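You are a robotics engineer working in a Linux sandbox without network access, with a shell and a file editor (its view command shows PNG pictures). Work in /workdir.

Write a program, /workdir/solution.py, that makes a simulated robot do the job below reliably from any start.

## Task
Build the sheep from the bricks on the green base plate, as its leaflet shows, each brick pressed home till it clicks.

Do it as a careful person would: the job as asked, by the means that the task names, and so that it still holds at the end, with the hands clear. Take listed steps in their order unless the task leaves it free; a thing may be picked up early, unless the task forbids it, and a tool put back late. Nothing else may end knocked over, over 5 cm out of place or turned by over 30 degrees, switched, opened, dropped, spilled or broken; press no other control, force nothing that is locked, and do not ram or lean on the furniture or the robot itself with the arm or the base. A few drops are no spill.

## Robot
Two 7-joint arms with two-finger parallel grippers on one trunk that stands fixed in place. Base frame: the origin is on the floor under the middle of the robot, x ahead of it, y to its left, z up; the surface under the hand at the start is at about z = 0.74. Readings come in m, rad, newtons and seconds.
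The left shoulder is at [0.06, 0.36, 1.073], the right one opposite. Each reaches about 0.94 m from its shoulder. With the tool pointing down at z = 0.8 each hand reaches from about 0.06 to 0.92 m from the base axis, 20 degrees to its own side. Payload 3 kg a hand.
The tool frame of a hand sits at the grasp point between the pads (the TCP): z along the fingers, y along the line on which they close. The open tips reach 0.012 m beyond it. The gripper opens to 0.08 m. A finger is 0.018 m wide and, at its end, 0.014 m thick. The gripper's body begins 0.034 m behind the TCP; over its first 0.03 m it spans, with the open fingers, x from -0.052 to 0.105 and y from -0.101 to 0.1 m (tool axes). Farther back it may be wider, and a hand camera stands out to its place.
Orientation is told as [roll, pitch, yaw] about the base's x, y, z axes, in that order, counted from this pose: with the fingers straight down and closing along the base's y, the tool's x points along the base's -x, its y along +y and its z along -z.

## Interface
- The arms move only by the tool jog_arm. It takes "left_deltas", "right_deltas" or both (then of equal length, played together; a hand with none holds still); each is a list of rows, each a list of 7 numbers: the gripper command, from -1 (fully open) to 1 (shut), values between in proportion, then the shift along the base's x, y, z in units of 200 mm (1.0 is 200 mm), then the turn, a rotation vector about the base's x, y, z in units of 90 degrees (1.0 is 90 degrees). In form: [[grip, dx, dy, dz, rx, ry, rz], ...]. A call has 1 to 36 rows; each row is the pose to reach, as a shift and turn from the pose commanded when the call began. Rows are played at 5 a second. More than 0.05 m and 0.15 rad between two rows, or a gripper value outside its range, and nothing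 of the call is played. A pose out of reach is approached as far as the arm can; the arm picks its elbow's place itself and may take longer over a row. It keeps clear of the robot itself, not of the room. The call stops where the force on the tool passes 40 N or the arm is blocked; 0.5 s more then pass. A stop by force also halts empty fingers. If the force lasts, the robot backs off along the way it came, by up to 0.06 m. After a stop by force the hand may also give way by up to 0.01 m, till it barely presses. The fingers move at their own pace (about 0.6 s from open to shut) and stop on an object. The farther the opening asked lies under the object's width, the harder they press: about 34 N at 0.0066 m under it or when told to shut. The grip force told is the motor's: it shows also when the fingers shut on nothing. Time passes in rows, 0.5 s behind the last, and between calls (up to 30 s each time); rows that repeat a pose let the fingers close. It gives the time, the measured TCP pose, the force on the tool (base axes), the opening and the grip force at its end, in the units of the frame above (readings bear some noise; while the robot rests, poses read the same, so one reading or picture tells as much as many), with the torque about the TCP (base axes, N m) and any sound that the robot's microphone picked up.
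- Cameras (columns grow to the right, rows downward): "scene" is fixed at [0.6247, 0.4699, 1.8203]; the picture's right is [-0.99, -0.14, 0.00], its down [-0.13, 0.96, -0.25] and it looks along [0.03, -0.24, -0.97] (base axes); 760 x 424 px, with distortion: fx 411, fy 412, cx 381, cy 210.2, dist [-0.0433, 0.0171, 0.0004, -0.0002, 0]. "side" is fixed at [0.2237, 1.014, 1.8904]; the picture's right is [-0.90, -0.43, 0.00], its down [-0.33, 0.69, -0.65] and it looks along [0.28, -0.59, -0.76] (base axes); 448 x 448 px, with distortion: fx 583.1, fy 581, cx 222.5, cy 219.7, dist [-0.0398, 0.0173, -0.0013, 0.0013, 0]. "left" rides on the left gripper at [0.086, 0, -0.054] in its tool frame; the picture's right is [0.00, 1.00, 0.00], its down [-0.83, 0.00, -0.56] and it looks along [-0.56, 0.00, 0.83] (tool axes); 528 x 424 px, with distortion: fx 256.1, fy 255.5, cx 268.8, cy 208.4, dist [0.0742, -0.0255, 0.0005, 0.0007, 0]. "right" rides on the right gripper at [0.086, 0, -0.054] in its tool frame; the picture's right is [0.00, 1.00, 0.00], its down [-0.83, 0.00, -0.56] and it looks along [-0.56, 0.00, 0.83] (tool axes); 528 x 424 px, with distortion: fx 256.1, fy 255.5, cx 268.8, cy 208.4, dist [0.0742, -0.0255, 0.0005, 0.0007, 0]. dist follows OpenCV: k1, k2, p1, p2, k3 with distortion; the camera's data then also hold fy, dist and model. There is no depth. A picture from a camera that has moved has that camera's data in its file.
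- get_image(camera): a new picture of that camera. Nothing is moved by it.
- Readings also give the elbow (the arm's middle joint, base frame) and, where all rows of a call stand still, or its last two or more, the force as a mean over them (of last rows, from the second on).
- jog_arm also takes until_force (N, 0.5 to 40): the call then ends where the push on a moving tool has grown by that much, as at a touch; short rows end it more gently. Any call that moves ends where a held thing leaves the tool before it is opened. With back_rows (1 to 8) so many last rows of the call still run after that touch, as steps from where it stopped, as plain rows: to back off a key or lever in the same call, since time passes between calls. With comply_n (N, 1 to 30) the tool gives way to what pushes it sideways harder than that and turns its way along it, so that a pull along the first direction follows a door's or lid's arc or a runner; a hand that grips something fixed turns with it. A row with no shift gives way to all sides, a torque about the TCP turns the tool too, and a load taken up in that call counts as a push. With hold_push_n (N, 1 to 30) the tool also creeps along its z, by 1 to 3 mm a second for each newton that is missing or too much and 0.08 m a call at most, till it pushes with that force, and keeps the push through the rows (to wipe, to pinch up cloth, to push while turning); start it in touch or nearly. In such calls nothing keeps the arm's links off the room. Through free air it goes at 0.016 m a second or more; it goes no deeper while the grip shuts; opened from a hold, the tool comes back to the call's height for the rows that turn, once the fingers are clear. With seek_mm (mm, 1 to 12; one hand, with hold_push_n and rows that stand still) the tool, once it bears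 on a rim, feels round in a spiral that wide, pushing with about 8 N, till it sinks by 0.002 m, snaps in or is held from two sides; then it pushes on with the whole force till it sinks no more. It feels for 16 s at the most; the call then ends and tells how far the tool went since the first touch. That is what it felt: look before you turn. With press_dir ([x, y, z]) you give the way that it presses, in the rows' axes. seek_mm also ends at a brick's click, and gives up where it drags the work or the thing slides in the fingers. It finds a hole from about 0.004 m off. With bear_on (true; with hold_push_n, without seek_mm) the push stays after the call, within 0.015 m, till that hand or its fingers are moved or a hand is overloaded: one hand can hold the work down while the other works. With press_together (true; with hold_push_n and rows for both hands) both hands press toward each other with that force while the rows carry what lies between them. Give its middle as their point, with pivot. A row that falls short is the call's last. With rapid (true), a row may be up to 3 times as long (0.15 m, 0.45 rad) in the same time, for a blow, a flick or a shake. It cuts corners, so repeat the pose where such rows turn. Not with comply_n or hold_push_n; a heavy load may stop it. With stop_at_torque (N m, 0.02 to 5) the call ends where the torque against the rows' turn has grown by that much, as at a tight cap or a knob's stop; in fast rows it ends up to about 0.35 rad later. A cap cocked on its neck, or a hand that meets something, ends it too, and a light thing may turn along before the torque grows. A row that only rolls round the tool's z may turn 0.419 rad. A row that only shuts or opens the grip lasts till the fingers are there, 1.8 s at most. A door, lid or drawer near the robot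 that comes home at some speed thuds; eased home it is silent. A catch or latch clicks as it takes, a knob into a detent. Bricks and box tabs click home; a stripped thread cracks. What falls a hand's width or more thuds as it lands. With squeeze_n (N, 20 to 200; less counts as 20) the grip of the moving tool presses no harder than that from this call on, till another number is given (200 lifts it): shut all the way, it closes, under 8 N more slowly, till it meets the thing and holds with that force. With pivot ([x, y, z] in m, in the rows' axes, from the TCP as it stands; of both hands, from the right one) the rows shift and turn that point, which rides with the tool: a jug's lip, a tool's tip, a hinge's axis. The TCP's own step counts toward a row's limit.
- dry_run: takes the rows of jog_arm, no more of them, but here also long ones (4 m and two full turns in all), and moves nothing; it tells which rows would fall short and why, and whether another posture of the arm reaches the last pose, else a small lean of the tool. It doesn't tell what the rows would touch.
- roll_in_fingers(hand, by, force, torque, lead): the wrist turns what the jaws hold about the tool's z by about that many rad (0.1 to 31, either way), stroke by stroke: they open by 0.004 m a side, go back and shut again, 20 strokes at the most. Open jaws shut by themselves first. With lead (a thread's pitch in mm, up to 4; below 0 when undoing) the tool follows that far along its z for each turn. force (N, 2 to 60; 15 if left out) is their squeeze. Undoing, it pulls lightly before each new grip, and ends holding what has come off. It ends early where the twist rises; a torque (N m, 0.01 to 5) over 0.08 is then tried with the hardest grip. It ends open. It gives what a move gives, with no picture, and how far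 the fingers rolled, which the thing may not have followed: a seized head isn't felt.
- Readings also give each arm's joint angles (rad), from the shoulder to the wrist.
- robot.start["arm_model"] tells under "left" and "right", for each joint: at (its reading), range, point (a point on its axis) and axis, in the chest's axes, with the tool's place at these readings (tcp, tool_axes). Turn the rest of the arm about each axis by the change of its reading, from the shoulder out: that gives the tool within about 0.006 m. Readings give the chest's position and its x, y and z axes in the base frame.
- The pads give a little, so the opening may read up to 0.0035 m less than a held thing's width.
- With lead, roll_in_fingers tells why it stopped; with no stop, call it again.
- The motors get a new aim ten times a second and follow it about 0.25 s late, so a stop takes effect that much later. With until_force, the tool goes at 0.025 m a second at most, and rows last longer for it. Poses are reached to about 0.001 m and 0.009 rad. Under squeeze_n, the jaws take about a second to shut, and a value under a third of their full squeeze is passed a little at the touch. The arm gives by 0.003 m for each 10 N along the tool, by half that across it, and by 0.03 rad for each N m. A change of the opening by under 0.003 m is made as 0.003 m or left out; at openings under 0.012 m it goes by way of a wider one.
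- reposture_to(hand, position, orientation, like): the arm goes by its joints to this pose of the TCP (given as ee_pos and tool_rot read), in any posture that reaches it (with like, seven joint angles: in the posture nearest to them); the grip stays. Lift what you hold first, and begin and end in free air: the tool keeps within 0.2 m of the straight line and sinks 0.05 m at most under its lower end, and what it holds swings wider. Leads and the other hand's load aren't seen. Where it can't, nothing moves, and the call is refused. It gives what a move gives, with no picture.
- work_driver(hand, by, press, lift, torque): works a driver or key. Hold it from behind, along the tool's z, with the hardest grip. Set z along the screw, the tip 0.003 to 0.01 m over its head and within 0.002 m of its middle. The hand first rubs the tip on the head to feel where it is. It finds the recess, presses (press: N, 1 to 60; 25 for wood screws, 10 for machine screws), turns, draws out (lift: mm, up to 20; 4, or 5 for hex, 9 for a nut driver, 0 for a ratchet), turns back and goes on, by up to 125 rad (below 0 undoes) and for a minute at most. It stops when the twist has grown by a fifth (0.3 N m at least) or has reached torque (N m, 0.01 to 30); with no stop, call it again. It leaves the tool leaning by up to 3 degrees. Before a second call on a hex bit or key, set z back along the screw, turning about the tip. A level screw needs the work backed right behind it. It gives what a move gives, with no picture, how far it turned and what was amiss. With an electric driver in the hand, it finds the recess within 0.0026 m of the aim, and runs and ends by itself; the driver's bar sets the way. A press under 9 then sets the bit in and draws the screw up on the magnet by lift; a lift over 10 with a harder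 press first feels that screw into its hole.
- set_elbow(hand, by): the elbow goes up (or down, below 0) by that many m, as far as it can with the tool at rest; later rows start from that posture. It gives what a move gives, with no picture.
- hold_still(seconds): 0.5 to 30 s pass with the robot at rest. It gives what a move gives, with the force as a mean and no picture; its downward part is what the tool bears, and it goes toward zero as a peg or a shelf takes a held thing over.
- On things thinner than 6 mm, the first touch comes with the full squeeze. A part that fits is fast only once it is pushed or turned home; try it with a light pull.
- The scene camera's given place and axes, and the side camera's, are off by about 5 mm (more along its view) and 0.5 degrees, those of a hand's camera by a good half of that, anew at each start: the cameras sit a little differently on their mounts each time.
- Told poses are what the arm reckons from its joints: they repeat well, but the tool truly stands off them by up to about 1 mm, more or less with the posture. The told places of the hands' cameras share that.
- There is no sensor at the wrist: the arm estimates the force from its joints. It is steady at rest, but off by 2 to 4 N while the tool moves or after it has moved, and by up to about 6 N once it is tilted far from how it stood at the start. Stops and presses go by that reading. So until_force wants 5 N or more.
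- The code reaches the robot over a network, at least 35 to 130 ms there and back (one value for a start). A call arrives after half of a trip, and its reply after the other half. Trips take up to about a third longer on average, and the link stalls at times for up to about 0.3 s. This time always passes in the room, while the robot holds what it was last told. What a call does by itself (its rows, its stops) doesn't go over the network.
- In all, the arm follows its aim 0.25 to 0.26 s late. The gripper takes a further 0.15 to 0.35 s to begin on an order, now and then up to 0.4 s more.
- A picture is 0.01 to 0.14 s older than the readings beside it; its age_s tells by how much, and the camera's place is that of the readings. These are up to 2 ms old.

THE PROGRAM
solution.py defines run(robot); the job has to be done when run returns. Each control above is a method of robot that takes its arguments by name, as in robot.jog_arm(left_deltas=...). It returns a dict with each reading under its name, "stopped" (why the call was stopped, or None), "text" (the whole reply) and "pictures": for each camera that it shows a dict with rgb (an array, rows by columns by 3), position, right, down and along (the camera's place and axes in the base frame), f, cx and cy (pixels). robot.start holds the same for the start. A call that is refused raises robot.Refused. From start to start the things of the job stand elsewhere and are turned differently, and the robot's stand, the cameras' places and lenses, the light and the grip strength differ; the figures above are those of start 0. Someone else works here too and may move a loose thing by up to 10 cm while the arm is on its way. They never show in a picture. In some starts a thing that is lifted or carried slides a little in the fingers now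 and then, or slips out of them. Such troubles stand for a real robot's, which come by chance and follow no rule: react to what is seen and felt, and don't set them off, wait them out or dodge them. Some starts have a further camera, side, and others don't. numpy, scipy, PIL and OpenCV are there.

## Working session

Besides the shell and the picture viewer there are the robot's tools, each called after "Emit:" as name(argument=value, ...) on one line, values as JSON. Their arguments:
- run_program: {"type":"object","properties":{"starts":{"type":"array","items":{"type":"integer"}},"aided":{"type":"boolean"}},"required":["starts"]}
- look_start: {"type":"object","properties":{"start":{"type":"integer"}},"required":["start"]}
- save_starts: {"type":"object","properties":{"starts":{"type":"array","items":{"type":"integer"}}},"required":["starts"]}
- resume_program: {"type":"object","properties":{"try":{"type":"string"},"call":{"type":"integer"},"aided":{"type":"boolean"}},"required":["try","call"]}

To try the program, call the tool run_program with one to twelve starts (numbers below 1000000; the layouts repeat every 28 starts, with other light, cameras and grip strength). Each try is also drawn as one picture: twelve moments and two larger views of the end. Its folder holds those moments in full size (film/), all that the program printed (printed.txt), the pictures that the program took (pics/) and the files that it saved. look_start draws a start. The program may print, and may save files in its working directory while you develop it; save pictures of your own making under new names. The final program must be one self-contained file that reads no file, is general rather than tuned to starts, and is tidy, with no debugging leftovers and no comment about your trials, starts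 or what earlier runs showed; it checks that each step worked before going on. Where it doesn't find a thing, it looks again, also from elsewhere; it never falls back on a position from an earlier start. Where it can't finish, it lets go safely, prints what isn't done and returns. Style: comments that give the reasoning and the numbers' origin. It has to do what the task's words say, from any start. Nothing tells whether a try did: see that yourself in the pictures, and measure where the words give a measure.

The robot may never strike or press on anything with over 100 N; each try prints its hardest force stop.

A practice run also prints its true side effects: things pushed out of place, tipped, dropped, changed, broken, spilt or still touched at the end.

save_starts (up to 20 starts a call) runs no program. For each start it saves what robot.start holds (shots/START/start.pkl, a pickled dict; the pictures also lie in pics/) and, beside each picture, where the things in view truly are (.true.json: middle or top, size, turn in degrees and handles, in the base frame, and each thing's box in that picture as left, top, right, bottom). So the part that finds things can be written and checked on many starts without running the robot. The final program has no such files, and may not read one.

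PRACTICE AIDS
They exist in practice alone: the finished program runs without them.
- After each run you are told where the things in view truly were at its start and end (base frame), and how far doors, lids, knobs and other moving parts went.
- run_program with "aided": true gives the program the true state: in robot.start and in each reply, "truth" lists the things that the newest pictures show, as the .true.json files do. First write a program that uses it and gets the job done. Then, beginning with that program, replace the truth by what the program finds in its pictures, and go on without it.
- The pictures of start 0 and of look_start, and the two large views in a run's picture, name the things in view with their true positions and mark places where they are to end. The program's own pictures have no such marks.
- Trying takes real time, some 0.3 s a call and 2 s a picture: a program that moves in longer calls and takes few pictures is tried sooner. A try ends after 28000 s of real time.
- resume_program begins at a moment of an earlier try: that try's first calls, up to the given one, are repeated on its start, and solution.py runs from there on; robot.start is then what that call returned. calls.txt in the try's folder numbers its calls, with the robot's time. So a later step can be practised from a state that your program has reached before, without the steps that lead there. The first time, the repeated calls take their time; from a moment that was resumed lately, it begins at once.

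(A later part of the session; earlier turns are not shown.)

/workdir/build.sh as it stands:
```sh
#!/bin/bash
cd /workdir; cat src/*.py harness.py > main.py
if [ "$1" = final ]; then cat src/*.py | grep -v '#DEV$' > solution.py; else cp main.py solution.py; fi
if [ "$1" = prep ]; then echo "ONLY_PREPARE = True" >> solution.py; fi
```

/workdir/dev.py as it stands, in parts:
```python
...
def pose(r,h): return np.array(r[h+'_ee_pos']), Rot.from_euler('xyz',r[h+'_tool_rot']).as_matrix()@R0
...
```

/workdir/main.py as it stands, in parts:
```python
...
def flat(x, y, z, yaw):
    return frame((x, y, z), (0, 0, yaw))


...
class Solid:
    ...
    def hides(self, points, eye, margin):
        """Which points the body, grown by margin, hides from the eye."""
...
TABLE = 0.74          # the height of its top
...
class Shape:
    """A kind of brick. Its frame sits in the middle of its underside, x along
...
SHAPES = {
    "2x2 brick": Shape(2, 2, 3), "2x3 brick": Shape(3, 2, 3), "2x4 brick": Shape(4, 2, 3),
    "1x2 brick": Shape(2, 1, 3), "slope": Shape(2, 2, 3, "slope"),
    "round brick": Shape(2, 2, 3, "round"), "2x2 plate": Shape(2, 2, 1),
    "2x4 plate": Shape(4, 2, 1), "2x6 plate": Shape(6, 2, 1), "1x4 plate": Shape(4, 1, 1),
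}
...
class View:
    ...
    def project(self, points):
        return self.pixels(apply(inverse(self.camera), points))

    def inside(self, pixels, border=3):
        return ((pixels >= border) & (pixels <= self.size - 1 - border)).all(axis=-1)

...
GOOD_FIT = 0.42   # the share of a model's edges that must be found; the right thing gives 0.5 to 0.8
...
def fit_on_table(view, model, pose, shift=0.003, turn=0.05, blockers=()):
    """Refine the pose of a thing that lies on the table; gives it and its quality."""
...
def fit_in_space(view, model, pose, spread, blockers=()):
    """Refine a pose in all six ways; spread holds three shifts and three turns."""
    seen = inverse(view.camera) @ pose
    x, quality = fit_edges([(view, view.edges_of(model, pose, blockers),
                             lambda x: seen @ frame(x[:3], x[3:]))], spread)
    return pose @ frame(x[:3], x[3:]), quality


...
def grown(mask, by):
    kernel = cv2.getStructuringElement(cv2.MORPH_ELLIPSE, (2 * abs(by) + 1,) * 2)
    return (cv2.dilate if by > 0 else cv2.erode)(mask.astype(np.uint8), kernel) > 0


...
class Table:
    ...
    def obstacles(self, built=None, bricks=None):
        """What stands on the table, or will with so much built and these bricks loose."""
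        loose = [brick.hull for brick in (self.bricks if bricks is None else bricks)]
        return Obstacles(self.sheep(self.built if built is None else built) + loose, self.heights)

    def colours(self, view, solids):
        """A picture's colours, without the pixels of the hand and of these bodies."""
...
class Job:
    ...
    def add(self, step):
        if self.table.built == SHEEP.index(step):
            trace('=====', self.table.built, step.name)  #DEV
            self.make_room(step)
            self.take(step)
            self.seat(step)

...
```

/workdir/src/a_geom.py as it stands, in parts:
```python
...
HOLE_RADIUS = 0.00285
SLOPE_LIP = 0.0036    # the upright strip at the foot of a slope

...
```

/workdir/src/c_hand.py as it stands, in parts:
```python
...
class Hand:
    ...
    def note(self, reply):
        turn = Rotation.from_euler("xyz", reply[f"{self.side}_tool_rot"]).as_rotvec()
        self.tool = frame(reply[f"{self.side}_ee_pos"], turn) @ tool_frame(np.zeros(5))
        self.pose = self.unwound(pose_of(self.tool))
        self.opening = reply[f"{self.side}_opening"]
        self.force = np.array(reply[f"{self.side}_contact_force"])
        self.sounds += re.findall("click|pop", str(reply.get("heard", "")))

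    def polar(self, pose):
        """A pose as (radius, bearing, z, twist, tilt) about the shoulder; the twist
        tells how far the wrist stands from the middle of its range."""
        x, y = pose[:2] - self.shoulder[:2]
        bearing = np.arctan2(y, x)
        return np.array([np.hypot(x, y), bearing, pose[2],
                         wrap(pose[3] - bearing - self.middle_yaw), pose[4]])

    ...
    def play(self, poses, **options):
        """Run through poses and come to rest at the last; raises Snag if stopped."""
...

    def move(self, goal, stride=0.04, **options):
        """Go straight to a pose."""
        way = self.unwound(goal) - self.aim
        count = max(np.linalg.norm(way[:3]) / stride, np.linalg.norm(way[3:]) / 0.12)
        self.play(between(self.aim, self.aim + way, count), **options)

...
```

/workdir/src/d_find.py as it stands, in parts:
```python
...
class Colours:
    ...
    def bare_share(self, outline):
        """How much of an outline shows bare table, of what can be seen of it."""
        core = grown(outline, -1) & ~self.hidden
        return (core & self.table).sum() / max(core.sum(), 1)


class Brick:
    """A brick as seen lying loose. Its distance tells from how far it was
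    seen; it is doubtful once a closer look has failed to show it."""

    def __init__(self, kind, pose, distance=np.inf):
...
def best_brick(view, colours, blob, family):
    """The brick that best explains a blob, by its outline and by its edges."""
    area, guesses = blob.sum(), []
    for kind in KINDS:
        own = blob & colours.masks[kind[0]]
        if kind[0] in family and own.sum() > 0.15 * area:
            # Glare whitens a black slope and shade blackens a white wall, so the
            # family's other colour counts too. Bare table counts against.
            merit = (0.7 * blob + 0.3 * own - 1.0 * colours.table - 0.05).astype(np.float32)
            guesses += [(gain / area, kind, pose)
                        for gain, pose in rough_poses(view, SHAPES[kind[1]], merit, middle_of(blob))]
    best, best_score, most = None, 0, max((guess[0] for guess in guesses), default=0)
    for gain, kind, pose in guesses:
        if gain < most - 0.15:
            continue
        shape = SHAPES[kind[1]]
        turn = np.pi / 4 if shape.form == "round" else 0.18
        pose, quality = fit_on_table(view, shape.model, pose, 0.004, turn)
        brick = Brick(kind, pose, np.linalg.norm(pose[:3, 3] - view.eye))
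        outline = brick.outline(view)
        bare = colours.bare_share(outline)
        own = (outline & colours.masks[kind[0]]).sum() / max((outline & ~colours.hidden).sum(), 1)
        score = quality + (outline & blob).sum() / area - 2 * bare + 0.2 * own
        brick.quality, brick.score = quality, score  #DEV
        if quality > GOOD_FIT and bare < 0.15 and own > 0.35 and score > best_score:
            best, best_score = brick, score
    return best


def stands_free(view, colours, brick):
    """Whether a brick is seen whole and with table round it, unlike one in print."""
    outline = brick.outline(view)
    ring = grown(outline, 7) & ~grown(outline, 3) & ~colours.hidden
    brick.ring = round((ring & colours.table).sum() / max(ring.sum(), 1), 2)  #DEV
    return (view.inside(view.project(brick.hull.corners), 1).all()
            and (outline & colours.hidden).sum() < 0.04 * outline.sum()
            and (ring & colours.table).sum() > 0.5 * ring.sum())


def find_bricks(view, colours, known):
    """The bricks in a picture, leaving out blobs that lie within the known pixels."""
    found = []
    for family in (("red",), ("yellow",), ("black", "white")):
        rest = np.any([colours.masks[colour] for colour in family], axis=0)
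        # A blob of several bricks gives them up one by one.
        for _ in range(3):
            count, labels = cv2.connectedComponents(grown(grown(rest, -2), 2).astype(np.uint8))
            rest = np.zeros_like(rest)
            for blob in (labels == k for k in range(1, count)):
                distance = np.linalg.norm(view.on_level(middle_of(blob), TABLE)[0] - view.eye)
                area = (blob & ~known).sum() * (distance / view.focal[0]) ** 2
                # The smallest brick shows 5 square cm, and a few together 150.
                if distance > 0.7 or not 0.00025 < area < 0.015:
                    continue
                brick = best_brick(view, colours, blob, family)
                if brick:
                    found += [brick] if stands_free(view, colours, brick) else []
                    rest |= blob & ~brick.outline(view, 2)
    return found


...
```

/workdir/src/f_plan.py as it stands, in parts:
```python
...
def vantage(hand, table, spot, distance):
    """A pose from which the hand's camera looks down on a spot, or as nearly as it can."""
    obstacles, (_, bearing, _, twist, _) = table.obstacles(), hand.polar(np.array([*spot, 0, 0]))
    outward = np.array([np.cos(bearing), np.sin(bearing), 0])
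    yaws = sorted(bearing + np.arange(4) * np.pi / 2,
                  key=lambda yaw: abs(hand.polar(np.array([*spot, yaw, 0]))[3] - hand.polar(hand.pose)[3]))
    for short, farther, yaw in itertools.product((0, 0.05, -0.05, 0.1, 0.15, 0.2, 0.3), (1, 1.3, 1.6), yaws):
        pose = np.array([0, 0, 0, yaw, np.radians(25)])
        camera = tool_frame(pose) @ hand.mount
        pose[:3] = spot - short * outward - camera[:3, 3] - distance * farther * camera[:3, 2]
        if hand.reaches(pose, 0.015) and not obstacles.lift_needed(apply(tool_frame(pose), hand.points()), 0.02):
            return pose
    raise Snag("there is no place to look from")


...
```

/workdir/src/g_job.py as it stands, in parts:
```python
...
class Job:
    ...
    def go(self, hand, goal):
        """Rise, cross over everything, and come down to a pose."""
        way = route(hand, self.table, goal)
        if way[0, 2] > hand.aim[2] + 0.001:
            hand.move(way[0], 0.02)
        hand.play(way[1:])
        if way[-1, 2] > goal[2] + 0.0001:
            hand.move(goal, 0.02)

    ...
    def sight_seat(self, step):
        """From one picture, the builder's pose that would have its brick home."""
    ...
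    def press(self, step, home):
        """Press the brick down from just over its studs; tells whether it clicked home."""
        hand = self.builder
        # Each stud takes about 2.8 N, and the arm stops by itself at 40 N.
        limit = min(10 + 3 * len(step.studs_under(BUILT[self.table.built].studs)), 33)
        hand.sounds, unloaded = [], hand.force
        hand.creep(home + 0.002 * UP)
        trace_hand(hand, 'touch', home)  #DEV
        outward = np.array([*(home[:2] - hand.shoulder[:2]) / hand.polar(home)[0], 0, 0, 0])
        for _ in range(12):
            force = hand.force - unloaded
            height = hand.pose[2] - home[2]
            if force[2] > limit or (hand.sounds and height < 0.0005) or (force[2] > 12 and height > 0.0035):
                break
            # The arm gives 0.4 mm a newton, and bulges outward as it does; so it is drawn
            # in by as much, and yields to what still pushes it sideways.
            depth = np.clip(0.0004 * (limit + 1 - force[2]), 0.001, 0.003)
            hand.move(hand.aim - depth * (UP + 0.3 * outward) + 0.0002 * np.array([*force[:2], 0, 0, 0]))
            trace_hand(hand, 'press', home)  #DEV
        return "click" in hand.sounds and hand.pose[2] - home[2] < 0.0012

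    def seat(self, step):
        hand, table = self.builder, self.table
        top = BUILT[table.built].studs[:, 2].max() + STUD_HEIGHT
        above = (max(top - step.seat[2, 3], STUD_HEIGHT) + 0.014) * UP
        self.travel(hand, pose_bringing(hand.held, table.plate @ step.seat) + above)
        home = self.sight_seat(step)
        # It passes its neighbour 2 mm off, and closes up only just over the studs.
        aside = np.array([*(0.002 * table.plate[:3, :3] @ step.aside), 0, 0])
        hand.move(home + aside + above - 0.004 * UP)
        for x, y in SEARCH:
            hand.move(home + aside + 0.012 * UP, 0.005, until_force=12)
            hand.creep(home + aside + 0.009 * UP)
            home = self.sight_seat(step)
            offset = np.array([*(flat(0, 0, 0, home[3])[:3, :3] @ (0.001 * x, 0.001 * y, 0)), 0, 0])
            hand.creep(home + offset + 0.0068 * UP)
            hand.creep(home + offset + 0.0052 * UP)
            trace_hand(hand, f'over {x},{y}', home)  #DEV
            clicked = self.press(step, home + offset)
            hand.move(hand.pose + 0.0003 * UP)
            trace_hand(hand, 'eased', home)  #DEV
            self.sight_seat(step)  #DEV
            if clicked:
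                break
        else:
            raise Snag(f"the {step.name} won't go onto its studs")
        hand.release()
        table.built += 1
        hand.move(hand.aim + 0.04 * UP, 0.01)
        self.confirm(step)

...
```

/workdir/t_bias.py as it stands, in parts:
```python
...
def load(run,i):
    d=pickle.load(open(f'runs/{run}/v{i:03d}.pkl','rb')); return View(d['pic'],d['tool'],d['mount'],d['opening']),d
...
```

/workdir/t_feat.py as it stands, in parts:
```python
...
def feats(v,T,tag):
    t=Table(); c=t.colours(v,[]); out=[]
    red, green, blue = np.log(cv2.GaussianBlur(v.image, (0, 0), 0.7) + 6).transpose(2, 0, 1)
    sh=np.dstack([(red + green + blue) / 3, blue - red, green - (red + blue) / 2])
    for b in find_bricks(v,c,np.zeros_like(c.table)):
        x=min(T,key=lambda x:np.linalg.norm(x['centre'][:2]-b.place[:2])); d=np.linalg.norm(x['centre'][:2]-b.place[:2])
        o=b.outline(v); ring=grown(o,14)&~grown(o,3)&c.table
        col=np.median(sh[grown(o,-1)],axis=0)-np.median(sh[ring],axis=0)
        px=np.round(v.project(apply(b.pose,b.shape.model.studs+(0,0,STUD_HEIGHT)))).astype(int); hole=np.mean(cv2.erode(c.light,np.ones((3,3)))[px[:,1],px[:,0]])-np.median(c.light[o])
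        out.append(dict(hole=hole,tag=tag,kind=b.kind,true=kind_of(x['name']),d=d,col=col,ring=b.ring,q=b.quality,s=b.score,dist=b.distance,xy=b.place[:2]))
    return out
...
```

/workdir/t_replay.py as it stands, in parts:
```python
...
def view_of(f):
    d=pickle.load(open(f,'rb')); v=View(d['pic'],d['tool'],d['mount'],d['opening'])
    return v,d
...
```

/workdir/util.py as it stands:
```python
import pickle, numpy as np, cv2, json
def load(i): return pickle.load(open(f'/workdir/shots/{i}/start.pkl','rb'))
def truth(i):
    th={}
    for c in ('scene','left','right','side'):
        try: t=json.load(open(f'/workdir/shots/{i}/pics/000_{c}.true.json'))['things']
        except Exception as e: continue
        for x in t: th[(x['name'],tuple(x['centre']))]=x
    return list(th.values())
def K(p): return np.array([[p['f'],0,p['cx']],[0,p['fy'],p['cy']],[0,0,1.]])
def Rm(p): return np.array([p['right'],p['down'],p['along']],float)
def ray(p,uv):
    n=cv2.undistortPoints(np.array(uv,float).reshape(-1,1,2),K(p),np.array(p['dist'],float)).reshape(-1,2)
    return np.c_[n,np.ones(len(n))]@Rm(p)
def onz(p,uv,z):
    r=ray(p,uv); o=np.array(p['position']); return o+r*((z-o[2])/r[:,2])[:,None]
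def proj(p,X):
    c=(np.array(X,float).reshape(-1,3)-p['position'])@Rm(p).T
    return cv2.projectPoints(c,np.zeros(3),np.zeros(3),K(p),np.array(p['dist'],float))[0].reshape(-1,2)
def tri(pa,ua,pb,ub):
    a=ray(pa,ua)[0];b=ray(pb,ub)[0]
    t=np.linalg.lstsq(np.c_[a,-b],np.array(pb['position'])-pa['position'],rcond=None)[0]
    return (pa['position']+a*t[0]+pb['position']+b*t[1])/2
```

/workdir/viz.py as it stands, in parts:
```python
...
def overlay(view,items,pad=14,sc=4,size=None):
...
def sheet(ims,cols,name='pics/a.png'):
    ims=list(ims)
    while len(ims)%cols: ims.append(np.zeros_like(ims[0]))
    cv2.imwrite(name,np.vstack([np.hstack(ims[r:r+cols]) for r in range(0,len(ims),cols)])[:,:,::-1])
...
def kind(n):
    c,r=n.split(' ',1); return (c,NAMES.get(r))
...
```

View /workdir/pics/a.png

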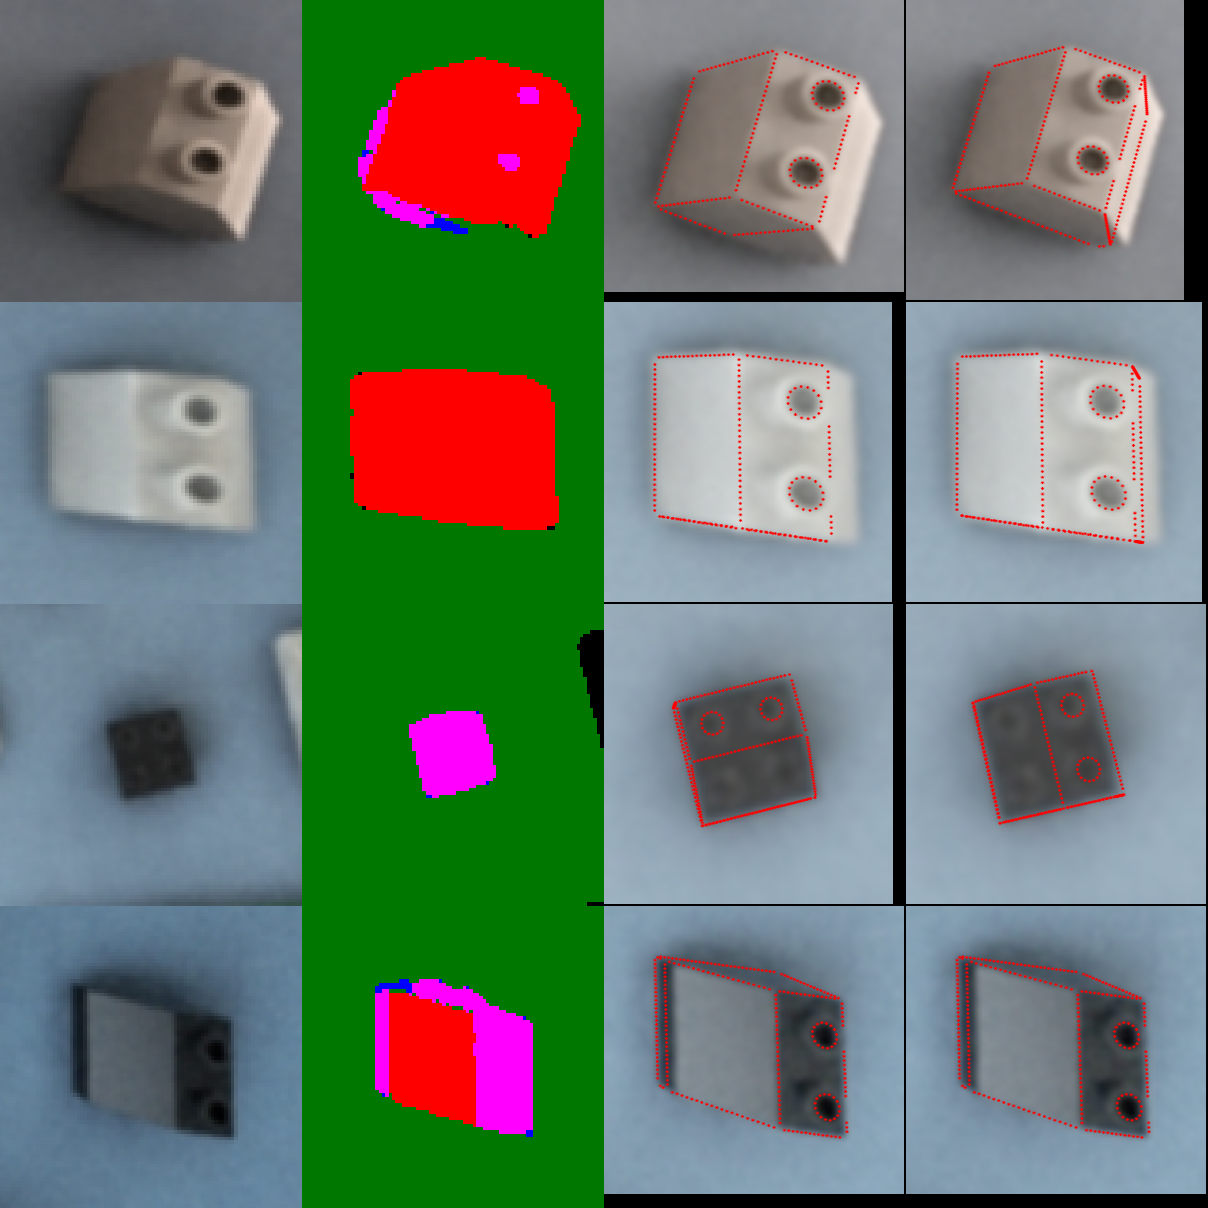

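```bash
cd /workdir && cat > t_sl.py <<'E'
import sys; sys.argv=['x']
from t_replay import *
from viz import overlay
ims=[]; C=[]
for f in sorted(glob.glob('runs/009*/v*.pkl')+glob.glob('runs/010*/v*.pkl')+glob.glob('runs/01[13]*/v*.pkl')):
    v,d=view_of(f); T=d.get('truth') or util.truth(int(f.split('start')[1].split('/')[0])%28)
    for x in T:
        if 'sloped' in x['name'] and x['centre'][2]<0.754:
            p=np.array(x['centre']); dist=np.linalg.norm(p-v.eye)
            if dist<0.26 and v.inside(v.project(p),40) and not any(s.hides(p[None],v.eye,0.02)[0] for s in v.fingers): C.append((dist,f,x))
C.sort(key=lambda c:c[0]); print(len(C)); seen=set()
for dist,f,x in C:
    v,d=view_of(f); key=(f.split('/')[1],x['name'],round(np.arctan2(*(v.eye-x['centre'])[:2]),0))
    if key in seen: continue
    seen.add(key); m=SHAPES['slope'].model
    R=[fit_on_table(v,m,flat(*x['centre'][:2],TABLE,np.radians(x['yaw']+a)),0.003,0.05) for a in (0,90,180,270)]
    k=int(np.argmax([r[1] for r in R])); print(f,x['name'][:5],round(dist,2),k,round(R[k][1],2),(R[k][0][:2,3]-x['centre'][:2]).round(4)); ims.append(overlay(v,[(m,R[k][0])],size=380))
    if len(ims)==12: break
sheet(ims,4)
E
python t_sl.py
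```

```text
31
runs/009_start15/v004.pkl white 0.07 0 0.42 [-0.0005  0.0003]
runs/013_start2/v027.pkl white 0.07 0 0.49 [-0.0006  0.0002]
runs/009_start15/v050.pkl black 0.08 0 0.53 [-0.      0.0002]
runs/010_start13/v132.pkl white 0.1 0 0.27 [0.0002 0.0008]
runs/009_start15/v086.pkl black 0.11 0 0.69 [-0.0011 -0.0002]
runs/010_start13/v021.pkl white 0.13 0 0.46 [-0.0007  0.0029]
runs/010_start13/v234.pkl black 0.14 0 0.58 [0.0018 0.0023]
runs/009_start15/v036.pkl white 0.18 0 0.59 [-0.0006  0.0001]
runs/010_start13/v186.pkl black 0.19 0 0.5 [0.0016 0.0007]
runs/011_start19/v015.pkl white 0.21 0 0.69 [-0.0005  0.0015]
runs/011_start1/v008.pkl white 0.21 0 0.77 [-0.0002  0.0001]
runs/011_start1/v015.pkl black 0.21 0 0.66 [0.0002 0.0004]
```

View /workdir/pics/a.png

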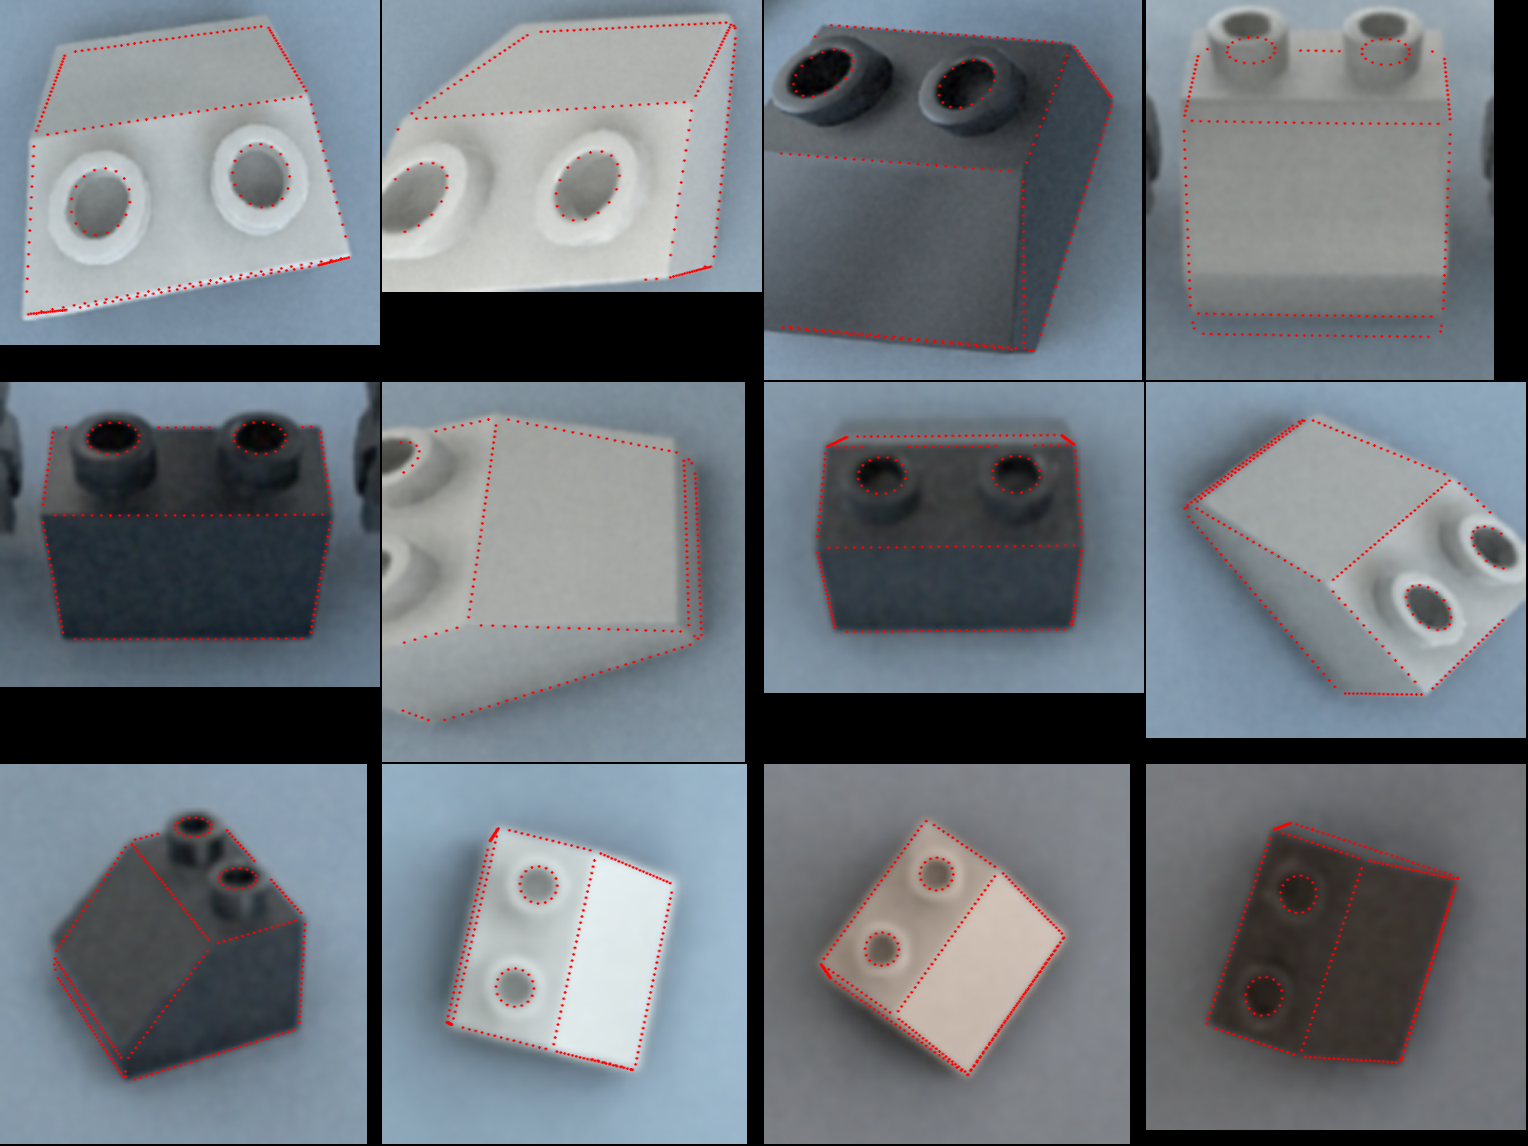

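```bash
cd /workdir && cat > t_sl2.py <<'E'
import sys; sys.argv=['x']
from t_replay import *
import main
F=[('009_start15/v004','white'),('013_start2/v027','white'),('009_start15/v050','black'),('010_start13/v021','white'),('010_start13/v234','black'),('009_start15/v036','white'),('010_start13/v186','black'),('011_start1/v011','white'),('013_start2/v010','white')]
for lip in (3.6,5,5.5,6,6.4,6.8,7.2,8):
    main.SLOPE_LIP=lip/1000; m=Shape(2,2,3,'slope').model; Q=[]
    for f,c in F:
        v,d=view_of('runs/'+f+'.pkl'); T=d.get('truth') or util.truth(int(f.split('start')[1].split('/')[0])%28)
        x=[x for x in T if 'sloped' in x['name'] and c in x['name']][0]
        p,q=fit_on_table(v,m,flat(*x['centre'][:2],TABLE,np.radians(x['yaw'])),0.003,0.05); p,q=fit_in_space(v,m,p,[0.002]*3+[0.01]*3); Q.append(q)
    print(lip,np.round(Q,2),np.mean(Q).round(3))
E
python t_sl2.py
```

```text
3.6 [0.5  0.53 0.65 0.58 0.67 0.61 0.55 0.68 0.64] 0.6
5 [0.52 0.55 0.67 0.57 0.63 0.65 0.59 0.72 0.65] 0.617
5.5 [0.61 0.55 0.68 0.57 0.67 0.68 0.64 0.71 0.72] 0.647
6 [0.57 0.65 0.69 0.63 0.76 0.72 0.67 0.77 0.76] 0.691
6.4 [0.6  0.71 0.7  0.74 0.8  0.75 0.68 0.82 0.78] 0.73
6.8 [0.72 0.76 0.72 0.82 0.82 0.75 0.67 0.83 0.79] 0.765
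7.2 [0.76 0.78 0.72 0.78 0.82 0.74 0.64 0.83 0.78] 0.762
8 [0.63 0.71 0.69 0.6  0.76 0.7  0.56 0.78 0.71] 0.682
```

```bash
cd /workdir && sed -i 's/^SLOPE_LIP = 0.0036 /SLOPE_LIP = 0.007  /' src/a_geom.py && python - <<'E'
p='t_feat.py'; s=open(p).read()
s=s.replace("dict(hole=hole,","dict(hole=hole,pc=np.percentile(c.light[grown(o,-1)],[10,25,50,75,90]),")
open(p,'w').write(s)
E
./build.sh; python t_feat.py && python - <<'E'
import pickle,numpy as np
np.set_printoptions(precision=2,suppress=True,linewidth=200)
R=pickle.load(open('/workdir/feat.pkl','rb'))
for c in ('white','black'):
    A=[r for r in R if r['true'][0]==c and r['d']<0.012]
    X=np.array([[*r['pc'],r['ring'],r['q']] for r in A]); print(c,len(A),sum(r['kind']!=r['true'] for r in A)); print(np.percentile(X,[0,1,5,50,95,99,100],axis=0))
for r in R:
    if r['d']>=0.012 or r['kind']!=r['true']: print(r['tag'][-26:],r['kind'],r['true'],r['ring'],round(r['q'],2),round(r['s'],2),round(r['d'],3),'dist %.2f'%(r['dist']))
E
```

```text
882
white 450 2
[[-0.74 -0.53 -0.22 -0.01  0.08  0.79  0.43]
 [-0.62 -0.38 -0.1   0.06  0.11  0.87  0.47]
 [-0.49 -0.28 -0.02  0.09  0.15  0.94  0.55]
 [-0.05  0.05  0.13  0.19  0.24  1.    0.7 ]
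 [ 0.11  0.18  0.24  0.35  0.43  1.    0.81]
 [ 0.14  0.23  0.35  0.49  0.52  1.    0.88]
 [ 0.19  0.25  0.46  0.6   0.61  1.    0.93]]
black 313 15
[[-1.9  -1.71 -1.51 -1.33 -1.13  0.73  0.43]
 [-1.74 -1.62 -1.43 -1.27 -1.07  0.8   0.44]
 [-1.65 -1.51 -1.36 -1.22 -0.98  0.94  0.49]
 [-1.43 -1.34 -1.23 -1.06 -0.83  1.    0.66]
 [-1.21 -1.13 -0.94 -0.76 -0.6   1.    0.81]
 [-1.15 -1.05 -0.71 -0.23 -0.17  1.    0.86]
 [-1.12 -0.97 -0.44 -0.03  0.01  1.    0.91]]
('shot', 2, 'left') ('black', 'slope') ('black', '2x2 brick') 1.0 0.46 1.46 0.002 dist 0.48
('shot', 4, 'right') ('black', 'slope') ('black', '2x2 brick') 1.0 0.59 1.77 0.003 dist 0.37
('shot', 7, 'right') ('black', 'slope') ('black', '2x2 brick') 1.0 0.57 1.6 0.003 dist 0.59
('shot', 8, 'left') ('black', 'slope') ('black', '2x2 brick') 1.0 0.47 1.4 0.003 dist 0.66
('shot', 9, 'right') ('black', 'slope') ('black', '2x2 brick') 0.99 0.5 1.43 0.0 dist 0.46
('shot', 9, 'right') ('white', '2x4 plate') ('white', '2x4 brick') 0.99 0.46 1.45 0.016 dist 0.69
('shot', 14, 'left') ('black', 'slope') ('black', '2x2 brick') 1.0 0.64 1.72 0.004 dist 0.62
('shot', 17, 'left') ('black', 'slope') ('black', '2x2 brick') 1.0 0.52 1.57 0.0 dist 0.45
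('shot', 22, 'left') ('black', 'slope') ('black', '2x2 brick') 1.0 0.46 1.55 0.001 dist 0.52
('shot', 22, 'left') ('black', 'slope') ('black', '2x2 brick') 1.0 0.49 1.55 0.001 dist 0.57
('shot', 27, 'left') ('white', '2x4 plate') ('white', '2x4 brick') 0.94 0.49 1.45 0.009 dist 0.50
('shot', 29, 'left') ('black', 'slope') ('black', '2x2 brick') 1.0 0.46 1.48 0.001 dist 0.56
runs/013_start2/v005.pkl ('black', 'slope') ('black', '2x2 brick') 1.0 0.68 1.84 0.001 dist 0.39
runs/013_start2/v006.pkl ('black', 'slope') ('black', '2x2 brick') 1.0 0.48 1.55 0.003 dist 0.42
runs/013_start2/v007.pkl ('black', 'slope') ('black', '2x2 brick') 1.0 0.65 1.76 0.001 dist 0.41
runs/013_start2/v008.pkl ('black', 'slope') ('black', '2x2 brick') 1.0 0.57 1.51 0.001 dist 0.47
runs/013_start0/v005.pkl ('white', 'slope') ('black', 'slope') 1.0 0.69 1.72 0.001 dist 0.46
runs/011_start22/v003.pkl ('white', '2x4 plate') ('white', '2x4 brick') 0.91 0.65 1.7 0.011 dist 0.48
runs/011_start22/v003.pkl ('white', '2x6 plate') ('white', '2x6 plate') 0.81 0.56 1.43 0.127 dist 0.50
```

```bash
cd /workdir && python - <<'E'
p='src/d_find.py'; s=open(p).read()
s=s.replace("""        own = (outline & colours.masks[kind[0]]).sum() / max((outline & ~colours.hidden).sum(), 1)
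        score = quality + (outline & blob).sum() / area - 2 * bare + 0.2 * own
        brick.quality, brick.score = quality, score  #DEV
        if quality > GOOD_FIT and bare < 0.15 and own > 0.35 and score > best_score:
            best, best_score = brick, score
""","""        score = quality + (outline & blob).sum() / area - 2 * bare
        brick.quality, brick.score = quality, score  #DEV
        if quality > GOOD_FIT and bare < 0.15 and colours.prevails(kind[0], outline) and score > best_score:
            best, best_score = brick, score
""")
s=s.replace('''        return (core & self.table).sum() / max(core.sum(), 1)
''','''        return (core & self.table).sum() / max(core.sum(), 1)

    def prevails(self, colour, outline):
        """Whether a brick is of this colour. Glare whitens up to half of a black one."""
        core = grown(outline, -1) & ~self.hidden
        return (core & self.masks[colour]).sum() > (0.62 if colour == "white" else 0.35) * core.sum()
''')
a=s.index("def stands_free"); b=s.index("def find_bricks")
s=s[:a]+'''def stands_free(view, colours, brick, explained):
    """Whether a brick is seen whole, and with nothing round it but the table and other
    bricks. That tells it from one in print, and from a piece of something else."""
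    outline = brick.outline(view)
    ring = grown(outline, 7) & ~grown(outline, 3) & ~colours.hidden
    brick.ring = round((ring & (colours.table | explained)).sum() / max(ring.sum(), 1), 2)  #DEV
    return (view.inside(view.project(brick.hull.corners), 1).all()
            and (outline & colours.hidden).sum() < 0.04 * outline.sum()
            and (ring & colours.table).sum() > 0.4 * ring.sum()
            and (ring & (colours.table | explained)).sum() > (0.7 if brick.distance < 0.3 else 0.88) * ring.sum())


'''+s[b:]
s=s.replace("""                    found += [brick] if stands_free(view, colours, brick) else []
                    rest |= blob & ~brick.outline(view, 2)
    return found
""","""                    found.append(brick)
                    rest |= blob & ~brick.outline(view, 2)
    explained = np.any([known, *(brick.outline(view, 2) for brick in found)], axis=0)
    return [brick for brick in found if stands_free(view, colours, brick, explained)]
""")
open(p,'w').write(s)

p='src/c_hand.py'; s=open(p).read()
s=s.replace("""        self.force = np.array(""","""        self.upper_arm_roll = reply[f"{self.side}_joint angles"][2]
        self.force = np.array(""")
s=s.replace('''    def move(self, goal''','''    def sweep(self, poses):
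        """Run through poses in free air. Left to itself the arm lets its elbow wander
        round, and in the end jams its shoulder; so the elbow is set upright on the way."""
        for first in range(0, len(poses), 16):
            self.play(poses[first:first + 16])
            if abs(self.upper_arm_roll) > 0.3:
                self.note(self.robot.set_elbow(hand=self.side, by=0.2))

    def move(self, goal''')
open(p,'w').write(s)

p='src/f_plan.py'; s=open(p).read()
a=s.index("    obstacles, (_, bearing"); b=s.index("        pose = np.array([0, 0, 0, yaw")
s=s[:a]+'''    obstacles, bearing = table.obstacles(), hand.polar(np.array([*spot, 0, 0]))[1]
    outward = np.array([np.cos(bearing), np.sin(bearing), 0])
    for short, farther, yaw in itertools.product(
            (0, 0.05, -0.05, 0.1, 0.15, 0.2, 0.3), (1, 1.3, 1.6), bearing + np.radians([0, -90, 90])):
'''+s[b:]
open(p,'w').write(s)

p='src/g_job.py'; s=open(p).read()
s=s.replace("hand.play(way[1:])","hand.sweep(way[1:])")
s=s.replace("""            self.sight_seat(step)  #DEV
""","""            with contextlib.suppress(Snag): self.sight_seat(step)  #DEV
""")
s=s.replace("""return "click" in hand.sounds and hand.pose[2] - home[2] < 0.0012""","""return "click" in hand.sounds""")
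open(p,'w').write(s)
E
./build.sh; python t_replay.py 013_start0 013_start2 011_start22
```

```text
013_start0 14
013_start2 ('black', 'slope') [0.63 0.33] q 0.57 s 1.35 0.47 0.002 1.0
013_start2 15
011_start22 ('white', '2x6 plate') [0.84 0.08] q 0.53 s 1.26 0.5 0.127 0.91
011_start22 16
```

Emit:
run_program(starts=[0,2], aided=true)

```text
start 0: the program ran to its end; ended at 421 s after 255 calls; force stops 0; side effects: none; picture: runs/014_start0/film.png
truly, at the start (base frame, m): green base plate middle [0.678, 0.313, 0.745], turned 41.0 degrees; black two-by-two brick middle [0.625, 0.576, 0.752], turned 101.0 degrees; black two-by-two brick middle [0.467, -0.011, 0.752], turned 179.0 degrees; white two-by-six building plate middle [0.744, -0.069, 0.745], turned -66.0 degrees; white two-by-four brick middle [0.832, 0.516, 0.752], turned 71.0 degrees; white two-by-four brick middle [0.605, 0.495, 0.752], turned 12.0 degrees; white two-by-four brick middle [0.513, 0.304, 0.752], turned 99.0 degrees; white two-by-two sloped brick middle [0.503, 0.465, 0.752], turned 66.0 degrees; white two-by-two brick middle [0.443, 0.182, 0.752], turned 150.0 degrees; white two-by-four building plate middle [0.447, 0.384, 0.745], turned 86.0 degrees; red two-by-two building plate middle [0.562, 0.003, 0.745], turned -78.0 degrees; black two-by-three brick middle [0.525, 0.201, 0.752], turned -9.0 degrees; black one-by-four building plate middle [0.716, 0.491, 0.745], turned 132.0 degrees; black two-by-two sloped brick middle [0.511, 0.119, 0.752], turned 79.0 degrees; white one-by-two brick middle [0.402, 0.419, 0.752], turned -93.0 degrees; yellow round brick middle [0.547, -0.132, 0.752], turned -100.0 degrees
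truly, at the end (base frame, m): green base plate middle [0.648, 0.237, 0.745], turned 41.0 degrees; black two-by-two brick middle [0.625, 0.576, 0.752], turned 101.0 degrees; black two-by-two brick middle [0.74, 0.16, 0.752], turned -12.0 degrees; white two-by-six building plate middle [0.744, -0.069, 0.745], turned -66.0 degrees; white two-by-four brick middle [0.832, 0.516, 0.752], turned 71.0 degrees; white two-by-four brick middle [0.605, 0.495, 0.752], turned 12.0 degrees; white two-by-four brick middle [0.513, 0.304, 0.752], turned 99.0 degrees; white two-by-two sloped brick middle [0.503, 0.465, 0.752], turned 66.0 degrees; white two-by-two brick middle [0.443, 0.182, 0.752], turned 150.0 degrees; white two-by-four building plate middle [0.447, 0.384, 0.745], turned 86.0 degrees; red two-by-two building plate middle [0.562, 0.003, 0.745], turned -78.0 degrees; black two-by-three brick middle [0.525, 0.201, 0.752], turned -9.0 degrees; black one-by-four building plate middle [0.716, 0.491, 0.745], turned 132.0 degrees; black two-by-two sloped brick middle [0.511, 0.119, 0.752], turned 79.0 degrees; white one-by-two brick middle [0.402, 0.419, 0.752], turned -93.0 degrees; yellow round brick middle [0.547, -0.132, 0.752], turned -100.0 degrees
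Snag: the base plate isn't where it was
Snag: there is no way to get there
Snag: there is no way to get there
Snag: there is no way to get there
Snag: there is no way to get there
Snag: there is no way to get there
Snag: there is no way to get there
Snag: there is no way to get there
Snag: there is no way to get there
Giving up (too many snags in a row). Not built in: black 2x2 brick, black 2x2 brick, white 2x6 plate, white 2x4 brick, white 2x4 brick, white slope, white 2x4 brick, white 2x2 brick, white 2x4 plate, red 2x2 plate, black 2x3 brick, black 1x4 plate, black slope, white 1x2 brick, yellow round brick

start 2: the program ran to its end; ended at 836 s after 507 calls; force stops 0; side effects: none; picture: runs/014_start2/film.png
truly, at the start (base frame, m): green base plate middle [0.523, 0.299, 0.745], turned 95.0 degrees; black two-by-two brick middle [0.63, 0.326, 0.752], turned 13.0 degrees; black two-by-two brick middle [0.52, 0.07, 0.752], turned -26.0 degrees; white two-by-six building plate middle [0.773, -0.08, 0.745], turned -128.0 degrees; white two-by-four brick middle [0.363, 0.345, 0.752], turned -122.0 degrees; white two-by-four brick middle [0.734, 0.375, 0.752], turned 28.0 degrees; white two-by-four brick middle [0.65, 0.247, 0.752], turned -171.0 degrees; white two-by-two sloped brick middle [0.643, 0.409, 0.752], turned -74.0 degrees; white two-by-two brick middle [0.74, 0.148, 0.752], turned 28.0 degrees; white two-by-four building plate middle [0.594, 0.546, 0.745], turned -57.0 degrees; red two-by-two building plate middle [0.546, -0.032, 0.745], turned -151.0 degrees; black two-by-three brick middle [0.75, 0.266, 0.752], turned -125.0 degrees; black one-by-four building plate middle [0.636, 0.641, 0.745], turned 69.0 degrees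; black two-by-two sloped brick middle [0.633, 0.19, 0.752], turned -60.0 degrees; white one-by-two brick middle [0.476, 0.552, 0.752], turned -169.0 degrees; yellow round brick middle [0.553, 0.166, 0.752], turned 160.0 degrees
truly, at the end (base frame, m): green base plate middle [0.523, 0.299, 0.745], turned 95.0 degrees; black two-by-two brick middle [0.528, 0.276, 0.762], turned -72.0 degrees; black two-by-two brick middle [0.52, 0.331, 0.758], turned -85.0 degrees; white two-by-six building plate middle [0.773, -0.08, 0.745], turned -128.0 degrees; white two-by-four brick middle [0.363, 0.345, 0.752], turned -122.0 degrees; white two-by-four brick middle [0.734, 0.375, 0.752], turned 28.0 degrees; white two-by-four brick middle [0.65, 0.247, 0.752], turned -171.0 degrees; white two-by-two sloped brick middle [0.643, 0.409, 0.752], turned -74.0 degrees; white two-by-two brick middle [0.742, 0.147, 0.752], turned 28.0 degrees; white two-by-four building plate middle [0.594, 0.546, 0.745], turned -57.0 degrees; red two-by-two building plate middle [0.546, -0.032, 0.745], turned -151.0 degrees; black two-by-three brick middle [0.716, 0.179, 0.752], turned -131.0 degrees; black one-by-four building plate middle [0.579, 0.663, 0.745], turned 32.0 degrees; black two-by-two sloped brick middle [0.633, 0.19, 0.752], turned -60.0 degrees; white one-by-two brick middle [0.476, 0.552, 0.752], turned -169.0 degrees; yellow round brick middle [0.553, 0.166, 0.752], turned 160.0 degrees
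Snag: the left arm stopped: stopped in row 17 (left hand): the held thing left the tool; the commanded pose is now the measured one
Snag: no black 2x2 brick can be found
Snag: no black 2x2 brick can be found
Snag: no black 2x2 brick can be found
Snag: no black 2x2 brick can be found
Snag: no black 2x2 brick can be found
Snag: no black 2x2 brick can be found
Snag: no black 2x2 brick can be found
Giving up (too many snags in a row). Not built in: black 2x2 brick, white 2x6 plate, white 2x4 brick, white 2x4 brick, white slope, white 2x4 brick, white 2x2 brick, white 2x4 plate, red 2x2 plate, black 2x3 brick, black 1x4 plate, black slope, white 1x2 brick, yellow round brick
```

```bash
cd /workdir && cat runs/014_start0/log.txt | cut -c1-200 | head -70; grep -c set runs/014_start0/joints.txt; grep -B1 set runs/014_start2/joints.txt | cut -c1-200 | head -12
```

```text
[4 v1] table 3 far 3 doubt 0 plate None 
[6 v2] table 4 far 4 doubt 0 plate None 
[10 v3] table 9 far 9 doubt 0 plate None 
[12 v4] table 11 far 11 doubt 0 plate None 
[14 v5] table 14 far 14 doubt 0 plate [0.678 0.313] 
[16 v6] table 15 far 15 doubt 0 plate [0.678 0.313] 
[18 v7] table 14 far 14 doubt 0 plate [0.678 0.313] 
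[20 v8] table 14 far 14 doubt 0 plate [0.678 0.313] 
[22 v9] table 14 far 14 doubt 0 plate [0.678 0.313] 
[24 v10] table 14 far 11 doubt 0 plate [0.677 0.313] 
[27 v11] table 14 far 10 doubt 0 plate [0.677 0.313] 
[30 v12] table 14 far 8 doubt 0 plate [0.677 0.313] 
[32 v13] table 14 far 5 doubt 0 plate [0.677 0.313] 
[34 v14] table 14 far 2 doubt 0 plate [0.677 0.313] 
[38 v15] table 14 far 1 doubt 0 plate [0.677 0.313] 
[40 v16] table 13 far 0 doubt 0 plate [0.677 0.313] 
[43 v17] SNAG the base plate isn't where it was
[47 v18] table 13 far 0 doubt 0 plate [0.648 0.236] 
[49 v19] table 12 far 1 doubt 0 plate [0.648 0.236] 
[56 v20] table 13 far 2 doubt 0 plate [0.648 0.236] 
[58 v21] table 13 far 2 doubt 0 plate [0.648 0.236] 
[63 v22] table 15 far 4 doubt 0 plate [0.648 0.236] 
[66 v23] table 15 far 4 doubt 0 plate [0.648 0.236] 
[68 v24] table 15 far 4 doubt 0 plate [0.648 0.236] 
[70 v25] table 15 far 4 doubt 0 plate [0.648 0.236] 
[72 v26] table 14 far 4 doubt 0 plate [0.648 0.236] 
[74 v27] table 14 far 4 doubt 0 plate [0.648 0.236] 
[76 v28] table 14 far 4 doubt 0 plate [0.648 0.236] 
[79 v29] table 14 far 3 doubt 0 plate [0.648 0.237] 
[81 v30] table 14 far 2 doubt 0 plate [0.648 0.237] 
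[83 v31] table 14 far 1 doubt 0 plate [0.648 0.237] 
[86 v32] table 14 far 0 doubt 0 plate [0.648 0.237] 
[89 v33] levelled 0.73 0.01 0.13 0.10 | 2 2 0
[89 v33] ===== 0 black 2x2 brick
[89 v33] pick black 2x2 brick left [ 0.467 -0.01   0.758 -3.166 -0.   ] opening 0.039
[92 v34] table 14 far 0 doubt 0 plate [0.648 0.237] 
[92 v34] hover 0.79 True
[97 v34] shut off [ 0.1 -0.3  0.4  2.   0. ] to home None F [ 1.5 -0.1  2.4] o 0.0307 []
[98 v35] gripped 0.6 -0.71 0.09 0.80 | -2 2 -1565
[98 v35] SNAG there is no way to get there
[103 v36] table 13 far 0 doubt 0 plate [0.648 0.237] 
[105 v37] table 12 far 0 doubt 0 plate [0.648 0.237] 
[105 v37] lay down [0.74 0.16]
[107 v38] held 0.71 0.49 -0.01 -0.52 | 0 3 0 wide 0.71 0.57 -0.00 -0.58 | 1 2 0
[109 v38] laid off [ 0.4  0.3  0.5  2.5 -3.8] to home None F [0.6 0.5 1.4] o 0.0307 []
[110 v38] ===== 0 black 2x2 brick
[110 v38] pick black 2x2 brick left [ 0.74   0.16   0.758 -0.216 -0.   ] opening 0.039
[113 v39] table 13 far 0 doubt 0 plate [0.647 0.236] 
[113 v39] hover 0.76 True
[118 v39] shut off [ 0.3  0.2  0.3  2.6 -0. ] to home None F [ 0.  -1.3  1.3] o 0.0309 []
[119 v40] gripped 0.66 -0.82 0.04 0.10 | 0 0 1579
[119 v40] SNAG there is no way to get there
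[123 v41] table 12 far 0 doubt 0 plate [0.647 0.236] 
[126 v42] table 12 far 0 doubt 0 plate [0.647 0.236] 
[126 v42] lay down [0.74 0.16]
[128 v43] held 0.68 0.39 0.01 -0.37 | 1 -0 -1 wide 0.68 0.43 0.01 -0.41 | 1 -1 -2
[130 v43] laid off [-0.  -0.3  0.4  0.   3.6] to home None F [1.1 0.5 0.5] o 0.0309 []
[131 v43] ===== 0 black 2x2 brick
[131 v43] pick black 2x2 brick left [ 0.74   0.16   0.758 -0.217 -0.   ] opening 0.039
[134 v44] table 13 far 0 doubt 0 plate [0.647 0.236] 
[134 v44] hover 0.78 True
[139 v44] shut off [ 0.1 -0.1  0.1 -2.1 -0. ] to home None F [0.6 0.7 0.4] o 0.0309 []
[140 v45] gripped 0.63 -0.56 0.07 -0.00 | -4 4 1576
[140 v45] SNAG there is no way to get there
[144 v46] table 12 far 0 doubt 0 plate [0.647 0.236] 
[147 v47] table 12 far 0 doubt 0 plate [0.647 0.236] 
[147 v47] lay down [0.74 0.16]
[149 v48] held 0.67 0.57 -0.02 -0.49 | 2 0 -1 wide 0.68 0.65 -0.01 -0.57 | 3 -1 -2
[151 v48] laid off [ 0.  -0.1  0.8  0.1 -0. ] to home None F [-0.7  0.3  2.1] o 0.0309 []
[152 v48] ===== 0 black 2x2 brick
11
6 jog r [0.4302, -0.5572, 1.0501] [0.005, 0.0, -1.225] [-0.152, -0.386, -0.325, 2.512, -0.138, 0.998, 0.846] [0.01, -0.379, 1.3951]
7 set r [0.4303, -0.5571, 1.0501] [0.003, 0.0, -1.224] [-0.15, -0.384, -0.325, 2.512, -0.14, 0.998, 0.845] [0.0109, -0.379, 1.3949]
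8 jog r [0.4182, -0.58, 1.05] [0.002, 0.0, -1.335] [-0.195, -0.384, -0.342, 2.51, -0.148, 1.0, 0.902] [0.0091, -0.378, 1.3948]
9 set r [0.4183, -0.5797, 1.0501] [0.002, 0.0, -1.333] [-0.194, -0.384, -0.34, 2.51, -0.148, 1.0, 0.902] [0.0091, -0.378, 1.3948]
--
60 jog l [0.5185, 0.0707, 0.8088] [0.004, 0.011, -2.01] [0.119, 0.489, 0.412, 2.224, -0.426, 0.501, -1.147] [0.2701, 0.3021, 1.317]
61 set l [0.5189, 0.0701, 0.8093] [0.004, 0.009, -2.01] [0.353, 0.452, 0.194, 2.236, -0.208, 0.468, -1.297] [0.252, 0.272, 1.322]
--
71 jog l [0.5204, 0.3307, 0.7943] [-0.002, 0.016, -3.054] [-0.344, 0.363, 0.337, 2.503, -0.41, 0.304, -2.69] [0.243, 0.397, 1.3411]
72 set l [0.5206, 0.3305, 0.7945] [-0.002, 0.016, -3.063] [-0.346, 0.363, 0.339, 2.503, -0.414, 0.304, -2.697] [0.243, 0.397, 1.3411]
--
90 jog l [0.4735, 0.4294, 1.0504] [0.0, 0.007, -2.002] [-0.654, -0.412, 0.468, 2.51, 0.208, 1.007, -2.334] [0.0362, 0.2951, 1.3919]
```

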